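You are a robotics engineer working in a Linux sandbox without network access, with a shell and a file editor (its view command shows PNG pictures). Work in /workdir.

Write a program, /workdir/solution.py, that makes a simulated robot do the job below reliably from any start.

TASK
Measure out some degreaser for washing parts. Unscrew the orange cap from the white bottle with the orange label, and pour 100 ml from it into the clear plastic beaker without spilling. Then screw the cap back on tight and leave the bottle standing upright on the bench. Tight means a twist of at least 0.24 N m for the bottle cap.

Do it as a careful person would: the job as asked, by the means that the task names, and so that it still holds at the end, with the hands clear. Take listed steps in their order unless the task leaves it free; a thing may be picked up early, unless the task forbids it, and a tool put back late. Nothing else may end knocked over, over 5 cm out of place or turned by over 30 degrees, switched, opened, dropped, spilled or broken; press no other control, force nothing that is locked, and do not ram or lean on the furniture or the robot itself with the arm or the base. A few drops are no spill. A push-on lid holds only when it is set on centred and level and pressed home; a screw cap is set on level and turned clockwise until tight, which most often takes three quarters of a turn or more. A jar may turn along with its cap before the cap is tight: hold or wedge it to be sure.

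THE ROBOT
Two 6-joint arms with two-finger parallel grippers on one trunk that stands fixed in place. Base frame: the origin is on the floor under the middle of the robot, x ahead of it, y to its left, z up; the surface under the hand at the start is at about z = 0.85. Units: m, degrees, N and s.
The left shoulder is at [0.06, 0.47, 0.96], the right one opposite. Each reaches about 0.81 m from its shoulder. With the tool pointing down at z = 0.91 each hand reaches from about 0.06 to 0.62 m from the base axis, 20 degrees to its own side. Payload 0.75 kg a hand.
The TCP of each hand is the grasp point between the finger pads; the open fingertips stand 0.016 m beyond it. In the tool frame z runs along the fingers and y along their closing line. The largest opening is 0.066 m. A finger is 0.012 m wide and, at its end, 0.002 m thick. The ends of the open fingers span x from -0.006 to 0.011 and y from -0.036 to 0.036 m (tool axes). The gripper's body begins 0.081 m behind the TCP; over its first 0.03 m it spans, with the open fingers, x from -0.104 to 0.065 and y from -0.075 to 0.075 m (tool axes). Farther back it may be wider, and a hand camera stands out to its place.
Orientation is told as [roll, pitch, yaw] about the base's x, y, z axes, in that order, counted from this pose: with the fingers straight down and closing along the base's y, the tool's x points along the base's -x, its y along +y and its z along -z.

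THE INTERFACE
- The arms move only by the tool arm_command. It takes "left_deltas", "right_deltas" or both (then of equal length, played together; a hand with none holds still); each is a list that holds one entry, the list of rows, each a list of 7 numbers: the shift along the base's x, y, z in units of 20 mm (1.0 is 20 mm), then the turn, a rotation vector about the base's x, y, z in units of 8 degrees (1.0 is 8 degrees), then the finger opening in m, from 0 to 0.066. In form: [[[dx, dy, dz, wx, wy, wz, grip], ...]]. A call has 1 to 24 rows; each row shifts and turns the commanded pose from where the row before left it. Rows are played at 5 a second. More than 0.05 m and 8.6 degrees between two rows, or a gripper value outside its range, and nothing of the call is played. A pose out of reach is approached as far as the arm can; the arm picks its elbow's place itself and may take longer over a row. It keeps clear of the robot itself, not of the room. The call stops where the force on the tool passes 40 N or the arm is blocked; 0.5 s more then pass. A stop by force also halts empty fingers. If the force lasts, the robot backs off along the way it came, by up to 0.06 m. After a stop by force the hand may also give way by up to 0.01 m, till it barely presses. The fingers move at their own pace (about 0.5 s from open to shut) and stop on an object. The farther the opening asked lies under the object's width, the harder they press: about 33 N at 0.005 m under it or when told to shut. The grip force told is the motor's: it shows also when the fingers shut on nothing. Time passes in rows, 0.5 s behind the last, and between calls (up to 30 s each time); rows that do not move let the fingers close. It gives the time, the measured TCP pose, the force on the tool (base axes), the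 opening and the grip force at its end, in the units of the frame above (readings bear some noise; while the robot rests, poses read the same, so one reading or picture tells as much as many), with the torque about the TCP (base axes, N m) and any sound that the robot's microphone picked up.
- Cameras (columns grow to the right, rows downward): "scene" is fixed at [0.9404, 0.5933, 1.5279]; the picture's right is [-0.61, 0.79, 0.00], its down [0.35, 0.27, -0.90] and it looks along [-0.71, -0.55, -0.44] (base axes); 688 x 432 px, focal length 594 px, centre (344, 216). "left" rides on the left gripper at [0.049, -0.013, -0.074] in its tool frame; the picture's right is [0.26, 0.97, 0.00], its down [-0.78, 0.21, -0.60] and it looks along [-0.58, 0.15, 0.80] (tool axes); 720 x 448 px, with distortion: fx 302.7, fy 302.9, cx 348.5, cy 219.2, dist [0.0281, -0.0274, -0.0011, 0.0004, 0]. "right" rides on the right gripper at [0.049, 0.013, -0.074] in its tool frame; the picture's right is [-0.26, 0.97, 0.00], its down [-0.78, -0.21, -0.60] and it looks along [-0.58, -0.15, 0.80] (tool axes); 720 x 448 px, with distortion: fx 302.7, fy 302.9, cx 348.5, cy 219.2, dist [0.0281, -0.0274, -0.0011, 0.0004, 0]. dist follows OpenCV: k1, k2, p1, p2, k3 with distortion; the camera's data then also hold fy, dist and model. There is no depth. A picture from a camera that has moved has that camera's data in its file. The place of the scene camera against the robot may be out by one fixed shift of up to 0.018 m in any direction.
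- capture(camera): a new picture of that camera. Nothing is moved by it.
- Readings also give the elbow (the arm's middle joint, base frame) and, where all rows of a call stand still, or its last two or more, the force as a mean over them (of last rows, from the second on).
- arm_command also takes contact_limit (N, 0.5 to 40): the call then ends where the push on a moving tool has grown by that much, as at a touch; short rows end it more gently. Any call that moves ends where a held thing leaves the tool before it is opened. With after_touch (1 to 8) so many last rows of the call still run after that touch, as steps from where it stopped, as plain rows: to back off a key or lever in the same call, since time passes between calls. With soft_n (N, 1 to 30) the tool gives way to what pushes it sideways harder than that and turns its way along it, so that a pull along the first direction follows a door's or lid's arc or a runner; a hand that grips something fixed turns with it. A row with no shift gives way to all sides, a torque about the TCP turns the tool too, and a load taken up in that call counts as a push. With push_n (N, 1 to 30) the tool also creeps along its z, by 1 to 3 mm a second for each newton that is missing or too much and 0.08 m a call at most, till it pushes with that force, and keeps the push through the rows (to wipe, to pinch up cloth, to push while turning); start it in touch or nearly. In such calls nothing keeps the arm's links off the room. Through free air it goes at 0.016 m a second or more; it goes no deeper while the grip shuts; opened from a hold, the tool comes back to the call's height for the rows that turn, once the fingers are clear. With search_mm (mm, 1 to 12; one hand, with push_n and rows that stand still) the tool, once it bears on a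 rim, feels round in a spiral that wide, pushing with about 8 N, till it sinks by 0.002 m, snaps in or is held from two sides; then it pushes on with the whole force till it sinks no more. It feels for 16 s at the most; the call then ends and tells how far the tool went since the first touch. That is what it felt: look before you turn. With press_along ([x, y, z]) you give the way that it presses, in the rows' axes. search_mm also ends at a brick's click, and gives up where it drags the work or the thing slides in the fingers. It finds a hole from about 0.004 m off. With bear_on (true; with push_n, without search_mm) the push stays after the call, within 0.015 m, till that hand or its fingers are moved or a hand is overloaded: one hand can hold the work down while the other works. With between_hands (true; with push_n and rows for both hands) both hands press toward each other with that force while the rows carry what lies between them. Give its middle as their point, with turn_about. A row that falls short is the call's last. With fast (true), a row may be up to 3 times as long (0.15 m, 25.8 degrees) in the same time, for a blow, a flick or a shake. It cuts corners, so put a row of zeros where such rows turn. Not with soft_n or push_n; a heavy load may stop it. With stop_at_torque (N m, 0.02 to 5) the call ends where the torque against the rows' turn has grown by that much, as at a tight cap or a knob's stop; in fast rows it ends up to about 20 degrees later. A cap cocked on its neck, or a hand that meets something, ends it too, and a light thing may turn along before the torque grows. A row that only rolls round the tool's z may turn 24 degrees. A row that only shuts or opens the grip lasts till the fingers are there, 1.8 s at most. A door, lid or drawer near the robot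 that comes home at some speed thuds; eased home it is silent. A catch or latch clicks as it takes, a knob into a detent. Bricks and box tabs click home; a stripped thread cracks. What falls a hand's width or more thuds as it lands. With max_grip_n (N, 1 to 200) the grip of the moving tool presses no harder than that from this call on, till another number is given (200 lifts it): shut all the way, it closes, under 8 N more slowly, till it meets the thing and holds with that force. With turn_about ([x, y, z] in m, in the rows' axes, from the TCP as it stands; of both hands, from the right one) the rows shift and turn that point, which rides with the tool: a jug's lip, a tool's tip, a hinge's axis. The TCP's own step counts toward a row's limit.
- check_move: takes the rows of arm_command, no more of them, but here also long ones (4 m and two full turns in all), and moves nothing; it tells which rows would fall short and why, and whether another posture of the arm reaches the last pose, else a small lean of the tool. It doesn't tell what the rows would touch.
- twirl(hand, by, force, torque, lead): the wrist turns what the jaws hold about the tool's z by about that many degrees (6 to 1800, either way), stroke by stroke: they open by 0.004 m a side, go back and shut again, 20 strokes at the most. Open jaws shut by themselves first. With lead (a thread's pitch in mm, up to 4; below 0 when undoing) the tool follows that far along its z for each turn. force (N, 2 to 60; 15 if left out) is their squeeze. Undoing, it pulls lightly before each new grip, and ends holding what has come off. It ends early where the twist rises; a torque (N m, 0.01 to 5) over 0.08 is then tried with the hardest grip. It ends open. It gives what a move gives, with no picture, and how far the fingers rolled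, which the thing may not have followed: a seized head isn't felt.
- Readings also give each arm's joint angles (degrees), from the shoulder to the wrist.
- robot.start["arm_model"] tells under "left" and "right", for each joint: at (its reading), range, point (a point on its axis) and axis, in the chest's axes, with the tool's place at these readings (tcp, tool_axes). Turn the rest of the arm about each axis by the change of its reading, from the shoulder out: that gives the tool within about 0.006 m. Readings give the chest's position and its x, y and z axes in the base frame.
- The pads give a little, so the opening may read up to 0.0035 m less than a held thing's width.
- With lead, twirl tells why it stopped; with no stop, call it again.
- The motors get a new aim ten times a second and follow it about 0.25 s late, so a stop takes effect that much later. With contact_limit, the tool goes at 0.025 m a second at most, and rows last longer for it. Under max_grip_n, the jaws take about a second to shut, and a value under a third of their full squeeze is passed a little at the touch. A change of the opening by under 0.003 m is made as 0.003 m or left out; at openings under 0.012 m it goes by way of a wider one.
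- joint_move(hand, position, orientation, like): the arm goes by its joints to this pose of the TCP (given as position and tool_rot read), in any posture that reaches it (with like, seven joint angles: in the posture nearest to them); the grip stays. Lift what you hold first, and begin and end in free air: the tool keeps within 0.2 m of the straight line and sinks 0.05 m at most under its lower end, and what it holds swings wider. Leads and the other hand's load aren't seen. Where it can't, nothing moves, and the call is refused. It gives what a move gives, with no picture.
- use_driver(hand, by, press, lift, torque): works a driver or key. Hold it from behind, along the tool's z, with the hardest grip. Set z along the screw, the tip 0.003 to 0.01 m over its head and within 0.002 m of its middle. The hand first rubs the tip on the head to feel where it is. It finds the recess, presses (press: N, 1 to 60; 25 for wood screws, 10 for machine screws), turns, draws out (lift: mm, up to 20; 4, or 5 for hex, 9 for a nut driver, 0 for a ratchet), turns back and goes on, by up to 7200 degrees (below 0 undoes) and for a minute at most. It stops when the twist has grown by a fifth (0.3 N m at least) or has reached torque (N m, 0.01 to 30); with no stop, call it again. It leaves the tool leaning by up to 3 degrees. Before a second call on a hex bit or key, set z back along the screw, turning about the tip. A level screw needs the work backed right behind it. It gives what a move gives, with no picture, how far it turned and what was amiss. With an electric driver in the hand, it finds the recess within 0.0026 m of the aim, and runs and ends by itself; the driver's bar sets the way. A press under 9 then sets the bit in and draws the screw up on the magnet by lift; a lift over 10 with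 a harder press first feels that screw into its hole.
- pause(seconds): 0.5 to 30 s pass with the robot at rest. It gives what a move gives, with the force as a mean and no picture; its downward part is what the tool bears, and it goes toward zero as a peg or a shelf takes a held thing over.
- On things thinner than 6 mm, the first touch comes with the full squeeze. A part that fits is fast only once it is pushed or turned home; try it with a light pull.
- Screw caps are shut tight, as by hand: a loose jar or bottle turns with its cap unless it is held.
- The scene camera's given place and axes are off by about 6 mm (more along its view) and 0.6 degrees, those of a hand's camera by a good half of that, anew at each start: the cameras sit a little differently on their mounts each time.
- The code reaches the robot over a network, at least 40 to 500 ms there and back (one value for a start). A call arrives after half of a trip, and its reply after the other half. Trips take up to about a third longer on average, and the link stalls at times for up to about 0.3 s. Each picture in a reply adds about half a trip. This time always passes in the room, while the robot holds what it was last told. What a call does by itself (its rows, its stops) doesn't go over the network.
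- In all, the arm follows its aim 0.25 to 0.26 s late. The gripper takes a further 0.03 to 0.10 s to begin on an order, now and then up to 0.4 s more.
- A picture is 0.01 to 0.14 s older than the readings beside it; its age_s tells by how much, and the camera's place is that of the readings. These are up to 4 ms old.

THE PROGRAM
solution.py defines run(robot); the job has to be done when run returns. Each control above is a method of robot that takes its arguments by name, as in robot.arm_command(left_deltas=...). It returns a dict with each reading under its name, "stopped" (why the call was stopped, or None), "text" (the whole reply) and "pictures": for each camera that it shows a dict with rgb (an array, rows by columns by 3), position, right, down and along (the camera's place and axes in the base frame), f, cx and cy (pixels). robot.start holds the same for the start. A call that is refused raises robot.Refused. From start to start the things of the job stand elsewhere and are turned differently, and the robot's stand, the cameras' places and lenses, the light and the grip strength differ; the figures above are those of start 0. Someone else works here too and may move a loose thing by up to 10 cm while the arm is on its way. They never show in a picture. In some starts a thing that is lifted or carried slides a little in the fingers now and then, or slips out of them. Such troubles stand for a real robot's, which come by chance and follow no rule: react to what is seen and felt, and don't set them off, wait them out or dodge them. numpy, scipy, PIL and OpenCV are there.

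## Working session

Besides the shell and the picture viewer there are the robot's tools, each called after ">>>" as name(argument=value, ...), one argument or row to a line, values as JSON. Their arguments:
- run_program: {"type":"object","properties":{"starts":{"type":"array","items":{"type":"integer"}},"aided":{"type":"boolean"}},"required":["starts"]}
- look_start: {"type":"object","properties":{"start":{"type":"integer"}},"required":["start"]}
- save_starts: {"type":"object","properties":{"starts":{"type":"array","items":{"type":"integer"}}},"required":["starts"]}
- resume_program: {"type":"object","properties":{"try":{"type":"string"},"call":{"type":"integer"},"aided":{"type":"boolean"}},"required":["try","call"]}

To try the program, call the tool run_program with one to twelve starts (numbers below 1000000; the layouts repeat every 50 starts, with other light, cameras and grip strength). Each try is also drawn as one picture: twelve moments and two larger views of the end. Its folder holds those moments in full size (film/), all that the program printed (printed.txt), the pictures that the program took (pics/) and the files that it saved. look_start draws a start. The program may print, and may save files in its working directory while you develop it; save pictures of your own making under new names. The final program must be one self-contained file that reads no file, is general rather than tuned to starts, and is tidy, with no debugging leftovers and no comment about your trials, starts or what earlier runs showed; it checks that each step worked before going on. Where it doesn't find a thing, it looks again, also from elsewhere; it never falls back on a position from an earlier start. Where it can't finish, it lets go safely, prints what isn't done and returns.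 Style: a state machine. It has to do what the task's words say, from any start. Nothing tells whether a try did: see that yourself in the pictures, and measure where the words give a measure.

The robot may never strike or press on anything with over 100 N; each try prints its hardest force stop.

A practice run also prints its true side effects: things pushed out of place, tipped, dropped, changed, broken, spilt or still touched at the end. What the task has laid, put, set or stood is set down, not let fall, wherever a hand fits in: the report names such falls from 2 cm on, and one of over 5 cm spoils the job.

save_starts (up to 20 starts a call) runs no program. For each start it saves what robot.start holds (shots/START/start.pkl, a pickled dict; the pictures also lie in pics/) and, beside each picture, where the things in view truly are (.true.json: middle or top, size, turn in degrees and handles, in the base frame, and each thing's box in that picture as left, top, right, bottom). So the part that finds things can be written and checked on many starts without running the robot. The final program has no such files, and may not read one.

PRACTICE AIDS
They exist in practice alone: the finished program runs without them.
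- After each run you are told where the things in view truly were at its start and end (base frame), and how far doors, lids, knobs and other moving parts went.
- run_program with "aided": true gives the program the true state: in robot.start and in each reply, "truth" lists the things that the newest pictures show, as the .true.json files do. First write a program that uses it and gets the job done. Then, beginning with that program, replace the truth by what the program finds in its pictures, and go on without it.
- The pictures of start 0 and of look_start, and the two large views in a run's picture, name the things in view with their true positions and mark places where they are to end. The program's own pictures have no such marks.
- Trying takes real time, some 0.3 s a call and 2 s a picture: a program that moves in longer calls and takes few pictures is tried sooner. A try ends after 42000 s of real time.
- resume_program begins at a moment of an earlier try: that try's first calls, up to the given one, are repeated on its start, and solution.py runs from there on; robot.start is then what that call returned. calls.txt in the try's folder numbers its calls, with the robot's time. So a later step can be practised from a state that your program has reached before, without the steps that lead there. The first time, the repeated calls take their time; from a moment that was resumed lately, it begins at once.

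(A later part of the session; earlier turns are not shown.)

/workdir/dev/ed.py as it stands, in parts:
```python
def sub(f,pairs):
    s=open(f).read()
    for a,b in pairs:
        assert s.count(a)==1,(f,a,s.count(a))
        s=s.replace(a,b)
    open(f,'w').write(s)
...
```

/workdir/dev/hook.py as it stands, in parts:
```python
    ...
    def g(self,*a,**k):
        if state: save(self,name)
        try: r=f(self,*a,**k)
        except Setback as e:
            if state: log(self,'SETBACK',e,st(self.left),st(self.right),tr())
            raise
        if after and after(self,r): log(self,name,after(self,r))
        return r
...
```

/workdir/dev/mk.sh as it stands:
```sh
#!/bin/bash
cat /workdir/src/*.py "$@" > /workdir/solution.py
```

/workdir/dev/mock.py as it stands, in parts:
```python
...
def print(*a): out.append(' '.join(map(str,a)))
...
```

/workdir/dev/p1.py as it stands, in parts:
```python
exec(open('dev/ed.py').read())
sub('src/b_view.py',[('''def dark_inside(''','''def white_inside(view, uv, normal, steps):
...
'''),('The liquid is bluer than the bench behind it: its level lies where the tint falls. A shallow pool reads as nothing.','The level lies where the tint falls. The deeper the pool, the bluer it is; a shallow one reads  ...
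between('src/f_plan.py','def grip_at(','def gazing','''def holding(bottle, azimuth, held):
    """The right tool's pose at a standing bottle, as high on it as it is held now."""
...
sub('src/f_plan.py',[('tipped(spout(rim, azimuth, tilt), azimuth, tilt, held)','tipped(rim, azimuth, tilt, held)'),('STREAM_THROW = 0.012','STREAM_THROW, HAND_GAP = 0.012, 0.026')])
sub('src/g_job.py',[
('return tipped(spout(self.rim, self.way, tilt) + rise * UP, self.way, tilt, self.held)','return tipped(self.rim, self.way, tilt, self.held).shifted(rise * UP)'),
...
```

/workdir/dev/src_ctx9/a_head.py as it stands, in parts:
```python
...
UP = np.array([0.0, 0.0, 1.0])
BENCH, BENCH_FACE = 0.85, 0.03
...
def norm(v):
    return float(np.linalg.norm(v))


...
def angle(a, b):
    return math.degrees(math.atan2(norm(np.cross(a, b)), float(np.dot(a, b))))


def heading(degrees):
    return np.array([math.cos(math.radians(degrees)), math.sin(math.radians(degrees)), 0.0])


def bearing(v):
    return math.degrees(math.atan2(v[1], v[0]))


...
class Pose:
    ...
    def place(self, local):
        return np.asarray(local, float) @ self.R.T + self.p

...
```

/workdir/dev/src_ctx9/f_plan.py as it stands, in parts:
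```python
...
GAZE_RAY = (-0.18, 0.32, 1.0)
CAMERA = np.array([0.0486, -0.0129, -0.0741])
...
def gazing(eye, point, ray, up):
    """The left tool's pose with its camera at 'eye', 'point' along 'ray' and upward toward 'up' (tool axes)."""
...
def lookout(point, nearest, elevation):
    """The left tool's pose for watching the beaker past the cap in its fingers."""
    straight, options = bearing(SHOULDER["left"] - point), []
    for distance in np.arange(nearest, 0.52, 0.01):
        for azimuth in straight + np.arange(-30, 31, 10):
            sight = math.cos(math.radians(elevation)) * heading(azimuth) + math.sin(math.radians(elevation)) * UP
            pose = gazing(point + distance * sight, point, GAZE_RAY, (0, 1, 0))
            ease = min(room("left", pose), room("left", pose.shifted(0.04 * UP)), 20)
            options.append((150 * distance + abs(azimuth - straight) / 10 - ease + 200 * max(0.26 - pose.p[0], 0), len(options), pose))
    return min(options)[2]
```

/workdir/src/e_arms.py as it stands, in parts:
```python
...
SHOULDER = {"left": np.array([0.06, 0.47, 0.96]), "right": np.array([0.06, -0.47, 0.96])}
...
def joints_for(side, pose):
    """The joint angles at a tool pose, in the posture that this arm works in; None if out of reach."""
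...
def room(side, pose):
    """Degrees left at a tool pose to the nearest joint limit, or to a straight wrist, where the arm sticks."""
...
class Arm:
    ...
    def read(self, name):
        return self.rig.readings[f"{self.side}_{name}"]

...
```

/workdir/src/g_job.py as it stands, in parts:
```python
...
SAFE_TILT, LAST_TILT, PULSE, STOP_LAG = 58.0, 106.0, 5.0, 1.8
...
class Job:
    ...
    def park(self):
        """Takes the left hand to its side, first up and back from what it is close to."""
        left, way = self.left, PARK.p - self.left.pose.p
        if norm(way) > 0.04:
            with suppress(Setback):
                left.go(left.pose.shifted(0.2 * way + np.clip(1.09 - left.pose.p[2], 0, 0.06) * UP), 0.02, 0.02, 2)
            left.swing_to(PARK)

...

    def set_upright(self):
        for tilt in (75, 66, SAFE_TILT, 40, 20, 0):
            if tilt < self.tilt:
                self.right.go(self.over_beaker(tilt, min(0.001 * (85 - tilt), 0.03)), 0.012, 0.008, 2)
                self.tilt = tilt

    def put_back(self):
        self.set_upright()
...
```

```bash
cd /workdir; cat > dev/t38.py <<'E'
import glob
exec(''.join(open(f).read() for f in sorted(glob.glob('/workdir/src/*.py'))))
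np.set_printoptions(precision=3,suppress=True,linewidth=200)
for args in ((.075,.37,36),(.075,.35,25),(.075,.35,37),(.035,.27,33)):
  print(args)
  for x in (.31,.38,.45,.52,.59,.63):
    row=[]
    for y in (-.34,-.29,-.22,-.16,-.10,-.04,.03):
        pt=np.array([x,y,BENCH+args[0]]); g=lookout(pt,*args[1:]); e=g.place(CAMERA)-pt; q=joints_for('left',g)
        row.append(f'd{norm(e):.2f} el{90-angle(e,UP):.0f} r{room("left",g):3.0f} e{0 if q is None else q[3]:3.0f}')
    print(x,*row,sep=' | ')
E
python dev/t38.py
```

```text
(0.075, 0.37, 36)
0.31 | d0.37 el36 r 34 e 56 | d0.37 el36 r 49 e 71 | d0.37 el36 r 45 e 89 | d0.37 el36 r 43 e101 | d0.37 el36 r 44 e111 | d0.37 el36 r 22 e114 | d0.37 el36 r 43 e127
0.38 | d0.42 el36 r 33 e 55 | d0.37 el36 r 43 e 65 | d0.37 el36 r 45 e 84 | d0.37 el36 r 43 e 97 | d0.37 el36 r 42 e108 | d0.37 el36 r 44 e116 | d0.37 el36 r 46 e123
0.45 | d0.50 el36 r 34 e 56 | d0.38 el36 r 33 e 55 | d0.37 el36 r 50 e 72 | d0.37 el36 r 49 e 86 | d0.37 el36 r 48 e 97 | d0.37 el36 r 48 e107 | d0.37 el36 r 50 e116
0.52 | d0.37 el36 r-90 e  0 | d0.47 el36 r 34 e 56 | d0.37 el36 r 37 e 59 | d0.37 el36 r 52 e 76 | d0.37 el36 r 49 e 88 | d0.37 el36 r 48 e 98 | d0.37 el36 r 48 e108
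0.59 | d0.37 el36 r-90 e  0 | d0.52 el36 r 24 e 46 | d0.42 el36 r 34 e 56 | d0.37 el36 r 39 e 61 | d0.37 el36 r 52 e 76 | d0.37 el36 r 49 e 87 | d0.37 el36 r 48 e 98
0.63 | d0.37 el36 r-90 e  0 | d0.37 el36 r-90 e  0 | d0.49 el36 r 34 e 56 | d0.37 el36 r 33 e 55 | d0.37 el36 r 45 e 67 | d0.37 el36 r 51 e 80 | d0.37 el36 r 49 e 91
(0.075, 0.35, 25)
0.31 | d0.35 el25 r 27 e 80 | d0.35 el25 r 24 e 93 | d0.35 el25 r 21 e109 | d0.35 el25 r 21 e120 | d0.35 el25 r 23 e129 | d0.35 el25 r 23 e138 | d0.35 el25 r 17 e145
0.38 | d0.35 el25 r 33 e 72 | d0.35 el25 r 21 e 90 | d0.35 el25 r 22 e103 | d0.35 el25 r 21 e114 | d0.35 el25 r 22 e124 | d0.35 el25 r 25 e133 | d0.35 el25 r 21 e141
0.45 | d0.35 el25 r 36 e 62 | d0.35 el25 r 31 e 78 | d0.35 el25 r 27 e 95 | d0.35 el25 r 25 e107 | d0.35 el25 r 25 e117 | d0.35 el25 r 27 e126 | d0.35 el25 r 31 e135
0.52 | d0.35 el25 r 30 e 52 | d0.35 el25 r 35 e 66 | d0.35 el25 r 29 e 85 | d0.35 el25 r 26 e 98 | d0.35 el25 r 25 e109 | d0.35 el25 r 25 e118 | d0.35 el25 r 27 e127
0.59 | d0.40 el25 r 30 e 52 | d0.35 el25 r 32 e 54 | d0.35 el25 r 33 e 72 | d0.35 el25 r 29 e 87 | d0.35 el25 r 26 e 98 | d0.35 el25 r 25 e108 | d0.35 el25 r 25 e118
0.63 | d0.44 el25 r 32 e 54 | d0.38 el25 r 32 e 54 | d0.35 el25 r 36 e 63 | d0.35 el25 r 31 e 79 | d0.35 el25 r 27 e 91 | d0.35 el25 r 26 e102 | d0.35 el25 r 25 e111
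(0.075, 0.35, 37)
0.31 | d0.38 el37 r 32 e 54 | d0.35 el37 r 43 e 65 | d0.35 el37 r 45 e 85 | d0.35 el37 r 43 e 98 | d0.35 el37 r 43 e109 | d0.35 el37 r 26 e113 | d0.35 el37 r 20 e121
0.38 | d0.46 el37 r 35 e 57 | d0.35 el37 r 36 e 58 | d0.35 el37 r 52 e 76 | d0.35 el37 r 44 e 93 | d0.35 el37 r 42 e105 | d0.35 el37 r 43 e114 | d0.35 el37 r 46 e121
0.45 | d0.51 el37 r 29 e 51 | d0.40 el37 r 33 e 55 | d0.35 el37 r 44 e 66 | d0.35 el37 r 50 e 82 | d0.35 el37 r 48 e 94 | d0.35 el37 r 48 e104 | d0.35 el37 r 49 e113
0.52 | d0.35 el37 r-90 e  0 | d0.49 el37 r 31 e 53 | d0.35 el37 r 34 e 56 | d0.35 el37 r 48 e 70 | d0.35 el37 r 50 e 84 | d0.35 el37 r 48 e 95 | d0.35 el37 r 48 e105
0.59 | d0.35 el37 r-90 e  0 | d0.35 el37 r-90 e  0 | d0.45 el37 r 34 e 56 | d0.35 el37 r 32 e 54 | d0.35 el37 r 49 e 71 | d0.35 el37 r 50 e 83 | d0.35 el37 r 48 e 94
0.63 | d0.35 el37 r-90 e  0 | d0.35 el37 r-90 e  0 | d0.50 el37 r 30 e 52 | d0.39 el37 r 33 e 55 | d0.35 el37 r 39 e 61 | d0.35 el37 r 52 e 75 | d0.35 el37 r 49 e 87
(0.035, 0.27, 33)
0.31 | d0.28 el33 r 29 e 51 | d0.27 el33 r 34 e 68 | d0.27 el33 r 26 e 89 | d0.27 el33 r 21 e104 | d0.27 el33 r 20 e112 | d0.27 el33 r 18 e127 | d0.27 el33 r 20 e138
0.38 | d0.32 el33 r 30 e 52 | d0.27 el33 r 30 e 54 | d0.27 el33 r 34 e 78 | d0.27 el33 r 30 e 94 | d0.27 el33 r 27 e107 | d0.27 el33 r 26 e118 | d0.27 el33 r 27 e129
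0.45 | d0.37 el33 r 32 e 54 | d0.29 el33 r 29 e 51 | d0.27 el33 r 37 e 67 | d0.27 el33 r 32 e 84 | d0.27 el33 r 29 e 98 | d0.27 el33 r 27 e109 | d0.27 el33 r 26 e121
0.52 | d0.43 el33 r 32 e 54 | d0.35 el33 r 31 e 53 | d0.27 el33 r 28 e 51 | d0.27 el33 r 37 e 72 | d0.27 el33 r 32 e 87 | d0.27 el33 r 29 e 99 | d0.27 el33 r 26 e111
0.59 | d0.50 el33 r 32 e 54 | d0.42 el33 r 32 e 54 | d0.32 el33 r 31 e 53 | d0.27 el33 r 30 e 54 | d0.27 el33 r 36 e 72 | d0.27 el33 r 32 e 86 | d0.27 el33 r 29 e 98
0.63 | d0.51 el33 r 24 e 46 | d0.46 el33 r 31 e 53 | d0.36 el33 r 31 e 53 | d0.28 el33 r 28 e 50 | d0.27 el33 r 34 e 62 | d0.27 el33 r 35 e 77 | d0.27 el33 r 31 e 90
```

```bash
cd /workdir; cat src/d_level.py
```

```text
# ---------------------------------------------------------------- reading the level

LEVELS = np.arange(-0.004, 0.042, 0.00025)
POOL_RADIUS, POOL_FLOOR, ML_PER_METRE = 0.040, 0.0012, 5100.0


def wall_tint(view, pose):
    """How blue the picture is along the beaker's far wall, a row for each of LEVELS; nan where it is hidden."""
    around = np.radians(bearing(pose.inverse.place(view.eye)) + np.arange(130, 231))
    points = np.stack(np.broadcast_arrays(POOL_RADIUS * np.cos(around), POOL_RADIUS * np.sin(around), LEVELS[:, None]), -1)
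    uv = view.project(pose.place(points))
    colours = np.log(sample(view.smooth, uv) + 15)
    return np.where(view.shows(uv), colours[..., 2] - colours[..., 0], np.nan)


def volume_of(tint):
    """The level lies where the tint falls. The deeper the pool, the bluer it is; a shallow one reads as nothing."""
    tint = tint[:, np.isfinite(tint).all(0)]
    if tint.shape[1] < 30:
        raise Setback("the level is not in view")
    profile = np.median(tint, 1)
    fall = -gaussian_filter1d(profile, 4, order=1, mode="nearest") * (LEVELS > POOL_FLOOR + 0.003)
    top = fall.argmax()
    if fall[top] < 0.0055 or np.median(profile[:top]) - np.median(profile[top:]) < 0.02 + 2.5 * LEVELS[top]:
        return 0.0
    weight = np.maximum(fall - 0.6 * fall[top], 0) * (abs(LEVELS - LEVELS[top]) < 0.003)
    return float(np.average(LEVELS, weights=weight) - POOL_FLOOR) * ML_PER_METRE
```

```bash
cd /workdir; python - <<'E'
exec(open('dev/ed.py').read())
sub('src/f_plan.py',[('''    """The left tool's pose for watching the beaker past the cap in its fingers."""
    straight, options = bearing(SHOULDER["left"] - point), []
    for distance in np.arange(nearest, 0.52, 0.01):
        for azimuth in straight + np.arange(-30, 31, 10):
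            sight = math.cos(math.radians(elevation)) * heading(azimuth) + math.sin(math.radians(elevation)) * UP
            pose = gazing(point + distance * sight, point, GAZE_RAY, (0, 1, 0))
''','''    """The left tool's pose for watching the beaker past the cap in its fingers; farther back and flatter where it is far off."""
    straight, options = bearing(SHOULDER["left"] - point), []
    for distance in np.arange(nearest, 0.52, 0.01):
        height = max(nearest * math.sin(math.radians(elevation)), 0.42 * distance)
        for azimuth in straight + np.arange(-30, 31, 10):
            eye = point + math.sqrt(distance ** 2 - height ** 2) * heading(azimuth) + height * UP
            pose = gazing(eye, point, GAZE_RAY, (0, 1, 0))
''')])
sub('src/g_job.py',[('''    def set_upright(self):
        for tilt in (75, 66, SAFE_TILT, 40, 20, 0):
            if tilt < self.tilt:
''','''    def set_upright(self):
        """The right hand needs room for this, so the left one leaves as soon as nothing can run out."""
        for tilt in (75, 66, SAFE_TILT, 40, 20, 0):
            if tilt < self.tilt:
                if tilt < SAFE_TILT:
                    self.park()
''')])
E
python dev/t38.py; python dev/t37.py
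```

```text
(0.075, 0.37, 36)
0.31 | d0.38 el35 r 37 e 59 | d0.37 el36 r 49 e 71 | d0.37 el36 r 45 e 89 | d0.37 el36 r 43 e101 | d0.37 el36 r 44 e111 | d0.37 el36 r 22 e114 | d0.37 el36 r 43 e127
0.38 | d0.39 el34 r 37 e 59 | d0.37 el36 r 43 e 65 | d0.37 el36 r 45 e 84 | d0.37 el36 r 43 e 97 | d0.37 el36 r 42 e108 | d0.37 el36 r 44 e116 | d0.37 el36 r 46 e123
0.45 | d0.41 el32 r 32 e 54 | d0.38 el35 r 33 e 55 | d0.37 el36 r 50 e 72 | d0.37 el36 r 49 e 86 | d0.37 el36 r 48 e 97 | d0.37 el36 r 48 e107 | d0.37 el36 r 50 e116
0.52 | d0.43 el30 r 34 e 56 | d0.40 el33 r 35 e 57 | d0.37 el36 r 37 e 59 | d0.37 el36 r 52 e 76 | d0.37 el36 r 49 e 88 | d0.37 el36 r 48 e 98 | d0.37 el36 r 48 e108
0.59 | d0.46 el28 r 35 e 57 | d0.43 el30 r 36 e 58 | d0.39 el34 r 32 e 54 | d0.37 el36 r 39 e 61 | d0.37 el36 r 52 e 76 | d0.37 el36 r 49 e 87 | d0.37 el36 r 48 e 98
0.63 | d0.48 el27 r 32 e 54 | d0.45 el29 r 33 e 55 | d0.40 el33 r 32 e 54 | d0.37 el36 r 33 e 55 | d0.37 el36 r 45 e 67 | d0.37 el36 r 51 e 80 | d0.37 el36 r 49 e 91
(0.075, 0.35, 25)
0.31 | d0.35 el25 r 27 e 80 | d0.35 el25 r 24 e 93 | d0.35 el25 r 21 e109 | d0.35 el25 r 21 e120 | d0.35 el25 r 23 e129 | d0.35 el25 r 23 e138 | d0.35 el25 r 17 e145
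0.38 | d0.35 el25 r 33 e 72 | d0.35 el25 r 21 e 90 | d0.35 el25 r 22 e103 | d0.35 el25 r 21 e114 | d0.35 el25 r 22 e124 | d0.35 el25 r 25 e133 | d0.35 el25 r 21 e141
0.45 | d0.35 el25 r 36 e 62 | d0.35 el25 r 31 e 78 | d0.35 el25 r 27 e 95 | d0.35 el25 r 25 e107 | d0.35 el25 r 25 e117 | d0.35 el25 r 27 e126 | d0.35 el25 r 31 e135
0.52 | d0.35 el25 r 30 e 52 | d0.35 el25 r 35 e 66 | d0.35 el25 r 29 e 85 | d0.35 el25 r 26 e 98 | d0.35 el25 r 25 e109 | d0.35 el25 r 25 e118 | d0.35 el25 r 27 e127
0.59 | d0.40 el25 r 30 e 52 | d0.35 el25 r 32 e 54 | d0.35 el25 r 33 e 72 | d0.35 el25 r 29 e 87 | d0.35 el25 r 26 e 98 | d0.35 el25 r 25 e108 | d0.35 el25 r 25 e118
0.63 | d0.43 el25 r 30 e 52 | d0.38 el25 r 32 e 54 | d0.35 el25 r 36 e 63 | d0.35 el25 r 31 e 79 | d0.35 el25 r 27 e 91 | d0.35 el25 r 26 e102 | d0.35 el25 r 25 e111
(0.075, 0.35, 37)
0.31 | d0.37 el35 r 36 e 58 | d0.35 el37 r 43 e 65 | d0.35 el37 r 45 e 85 | d0.35 el37 r 43 e 98 | d0.35 el37 r 43 e109 | d0.35 el37 r 26 e113 | d0.35 el37 r 20 e121
0.38 | d0.38 el34 r 35 e 57 | d0.35 el37 r 36 e 58 | d0.35 el37 r 52 e 76 | d0.35 el37 r 44 e 93 | d0.35 el37 r 42 e105 | d0.35 el37 r 43 e114 | d0.35 el37 r 46 e121
0.45 | d0.40 el32 r 35 e 57 | d0.37 el35 r 36 e 58 | d0.35 el37 r 44 e 66 | d0.35 el37 r 50 e 82 | d0.35 el37 r 48 e 94 | d0.35 el37 r 48 e104 | d0.35 el37 r 49 e113
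0.52 | d0.42 el30 r 33 e 55 | d0.39 el33 r 34 e 56 | d0.35 el37 r 34 e 56 | d0.35 el37 r 48 e 70 | d0.35 el37 r 50 e 84 | d0.35 el37 r 48 e 95 | d0.35 el37 r 48 e105
0.59 | d0.45 el28 r 34 e 56 | d0.42 el30 r 35 e 57 | d0.38 el34 r 36 e 58 | d0.35 el37 r 32 e 54 | d0.35 el37 r 49 e 71 | d0.35 el37 r 50 e 83 | d0.35 el37 r 48 e 94
0.63 | d0.47 el27 r 35 e 57 | d0.44 el29 r 31 e 53 | d0.40 el32 r 32 e 54 | d0.36 el36 r 32 e 54 | d0.35 el37 r 39 e 61 | d0.35 el37 r 52 e 75 | d0.35 el37 r 49 e 87
(0.035, 0.27, 33)
0.31 | d0.28 el32 r 30 e 54 | d0.27 el33 r 34 e 68 | d0.27 el33 r 26 e 89 | d0.27 el33 r 21 e104 | d0.27 el33 r 20 e112 | d0.27 el33 r 18 e127 | d0.27 el33 r 20 e138
0.38 | d0.29 el30 r 28 e 50 | d0.27 el33 r 30 e 54 | d0.27 el33 r 34 e 78 | d0.27 el33 r 30 e 94 | d0.27 el33 r 27 e107 | d0.27 el33 r 26 e118 | d0.27 el33 r 27 e129
0.45 | d0.31 el28 r 27 e 50 | d0.28 el32 r 29 e 52 | d0.27 el33 r 37 e 67 | d0.27 el33 r 32 e 84 | d0.27 el33 r 29 e 98 | d0.27 el33 r 27 e109 | d0.27 el33 r 26 e121
0.52 | d0.34 el26 r 28 e 53 | d0.31 el28 r 27 e 49 | d0.27 el33 r 28 e 51 | d0.27 el33 r 37 e 72 | d0.27 el33 r 32 e 87 | d0.27 el33 r 29 e 99 | d0.27 el33 r 26 e111
0.59 | d0.38 el25 r 29 e 52 | d0.34 el26 r 27 e 50 | d0.29 el30 r 28 e 51 | d0.27 el33 r 30 e 54 | d0.27 el33 r 36 e 72 | d0.27 el33 r 32 e 86 | d0.27 el33 r 29 e 98
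0.63 | d0.41 el25 r 30 e 52 | d0.35 el25 r 26 e 50 | d0.31 el28 r 28 e 52 | d0.28 el32 r 30 e 54 | d0.27 el33 r 34 e 62 | d0.27 el33 r 35 e 77 | d0.27 el33 r 31 e 90
0.23 | 0.31 |  176/136/111 e68,65 |  176/137/111 e89,89 |  176/137/111 e101,104 |  175/135/112 e111,112 |  176/138/106 e114,127 |  168/139/100 e127,138
0.23 | 0.38 |   52/ 75/ 30 e57,55 |  132/104/ 52 e84,78 |  130/100/ 48 e97,94 |  126/ 94/ 42 e108,107 |  122/ 89/ 37 e116,118 |  130/ 82/ 32 e123,129
0.23 | 0.45 |  111/108/ 59 e56,54 |   66/ 65/ 11 e72,67 |   57/ 61/  4 e86,84 |   45/ 56/  4 e97,98 |   38/ 49/  3 e107,109 |   33/ 37/  3 e116,121
0.23 | 0.5 |  130/110/ 44 e58,50 |   51/ 59/  5 e63,57 |   48/ 58/  3 e79,76 |   39/ 49/  3 e91,90 |   35/ 40/  3 e101,102 |   30/ 27/  3 e110,114
0.28 | 0.36 |  162/136/ 82 e65,53 |  154/129/ 75 e86,81 |  145/122/ 70 e99,96 |  164/125/ 72 e107,109 |  166/127/ 74 e116,120 |  160/134/ 80 e124,134
0.28 | 0.45 |  126/123/ 71 e56,54 |  101/ 85/ 34 e72,67 |   96/ 81/ 32 e86,84 |   91/ 74/ 29 e97,98 |   79/ 70/ 24 e107,109 |   64/ 64/  9 e116,121
0.28 | 0.55 |  116/125/ 53 e54,50 |   85/ 68/  8 e57,50 |   39/ 49/  3 e70,65 |   36/ 43/  4 e83,81 |   31/ 34/  4 e94,94 |   30/ 27/  3 e104,106
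0.33 | 0.42 |  124/122/ 70 e55,54 |  116/100/ 48 e76,72 |  122/108/ 55 e90,89 |  126/112/ 59 e101,102 |  138/114/ 62 e113,113 |  136/111/ 58 e121,125
0.33 | 0.52 |  121/131/ 81 e55,51 |   73/ 67/ 18 e59,51 |   61/ 63/  6 e76,72 |   54/ 60/  4 e88,87 |   45/ 56/  4 e98,99 |   37/ 45/  4 e108,111
0.33 | 0.59 |  151/147/ 90 e55,51 |   65/ 92/ 37 e54,51 |   36/ 42/  5 e61,54 |   32/ 36/  2 e76,72 |   30/ 25/  3 e87,86 |   36/ 45/  4 e98,98
take_aim
0.022623212264963853 [-0.104  0.035 -0.07 ] [-0.04   0.045 -0.25 ] [ 0.561 -0.171  1.102] [ 0.983 -0.185  0.008] [0.398 0.007 1.085] [ 0.51  -0.338 -0.791] -9.955237556937341
```

```bash
cd /workdir; timeout 570 python dev/mock.py 2>&1 | tail -20
```

```text
none; V=101 th=281 t=292 n=0; V=99 th=281 t=286 n=0; V=100 th=281 t=292 n=0; V=98 th=281 t=302 n=0
slide; V=99 th=281 t=385 n=3; V=99 th=281 t=286 n=0; V=100 th=281 t=292 n=0; V=98 th=281 t=310 n=1
drop; V=101 th=281 t=292 n=0; V=99 th=281 t=303 n=2; V=100 th=281 t=312 n=2; V=98 th=281 t=302 n=0
capdrop; V=101 th=0 t=250 n=2 FAIL offer: the cap is not in the left hand | the cap has slipped from the left hand | Not done: the cap is not screwed back on tight; the bottle w; V=0 th=0 t=134 n=2 FAIL take_aim: the cap is not in the left hand | the cap has slipped from the left hand | Not done: the dose is not poured (about 0 ml are in the beak; V=0 th=0 t=176 n=2 FAIL pour: the cap is not in the left hand | the cap has slipped from the left hand | Not done: the dose is not poured (about 0 ml are in the beak; V=0 th=0 t=191 n=2 FAIL pour: the cap is not in the left hand | the cap has slipped from the left hand | Not done: the dose is not poured (about 0 ml are in the beak
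move; V=101 th=281 t=292 n=0; V=101 th=281 t=285 n=0; V=100 th=281 t=292 n=0; V=100 th=281 t=386 n=1
blind; V=99 th=281 t=406 n=1; V=99 th=281 t=269 n=0; V=61 th=281 t=612 n=5 FAIL pour: the left hand does not see the beaker | pour: the left hand does not see the beaker | Not done: the dose is not poured (about 65 ml are in the bea; V=99 th=281 t=296 n=0
stop; V=99 th=281 t=293 n=0; V=99 th=281 t=282 n=0; V=99 th=281 t=401 n=1; V=98 th=281 t=302 n=0
refuse; V=101 th=281 t=292 n=0; V=99 th=281 t=286 n=0; V=100 th=281 t=292 n=0; V=96 th=281 t=287 n=1
fetch; V=0 th=270 t=34 n=2 FAIL fetch: no place is free where both hands reach the bottle | fetch: no place is free where both hands reach the bottle | Not done: the dose is not poured (about 0 ml are in the beak; V=101 th=281 t=320 n=0; V=101 th=281 t=320 n=0; V=99 th=281 t=337 n=0
```

```bash
cd /workdir; cp -r src dev/src_ctx10a; dev/mk.sh dev/hook.py; python -c "import ast;ast.parse(open('solution.py').read())"
```

```text
(no output)
```

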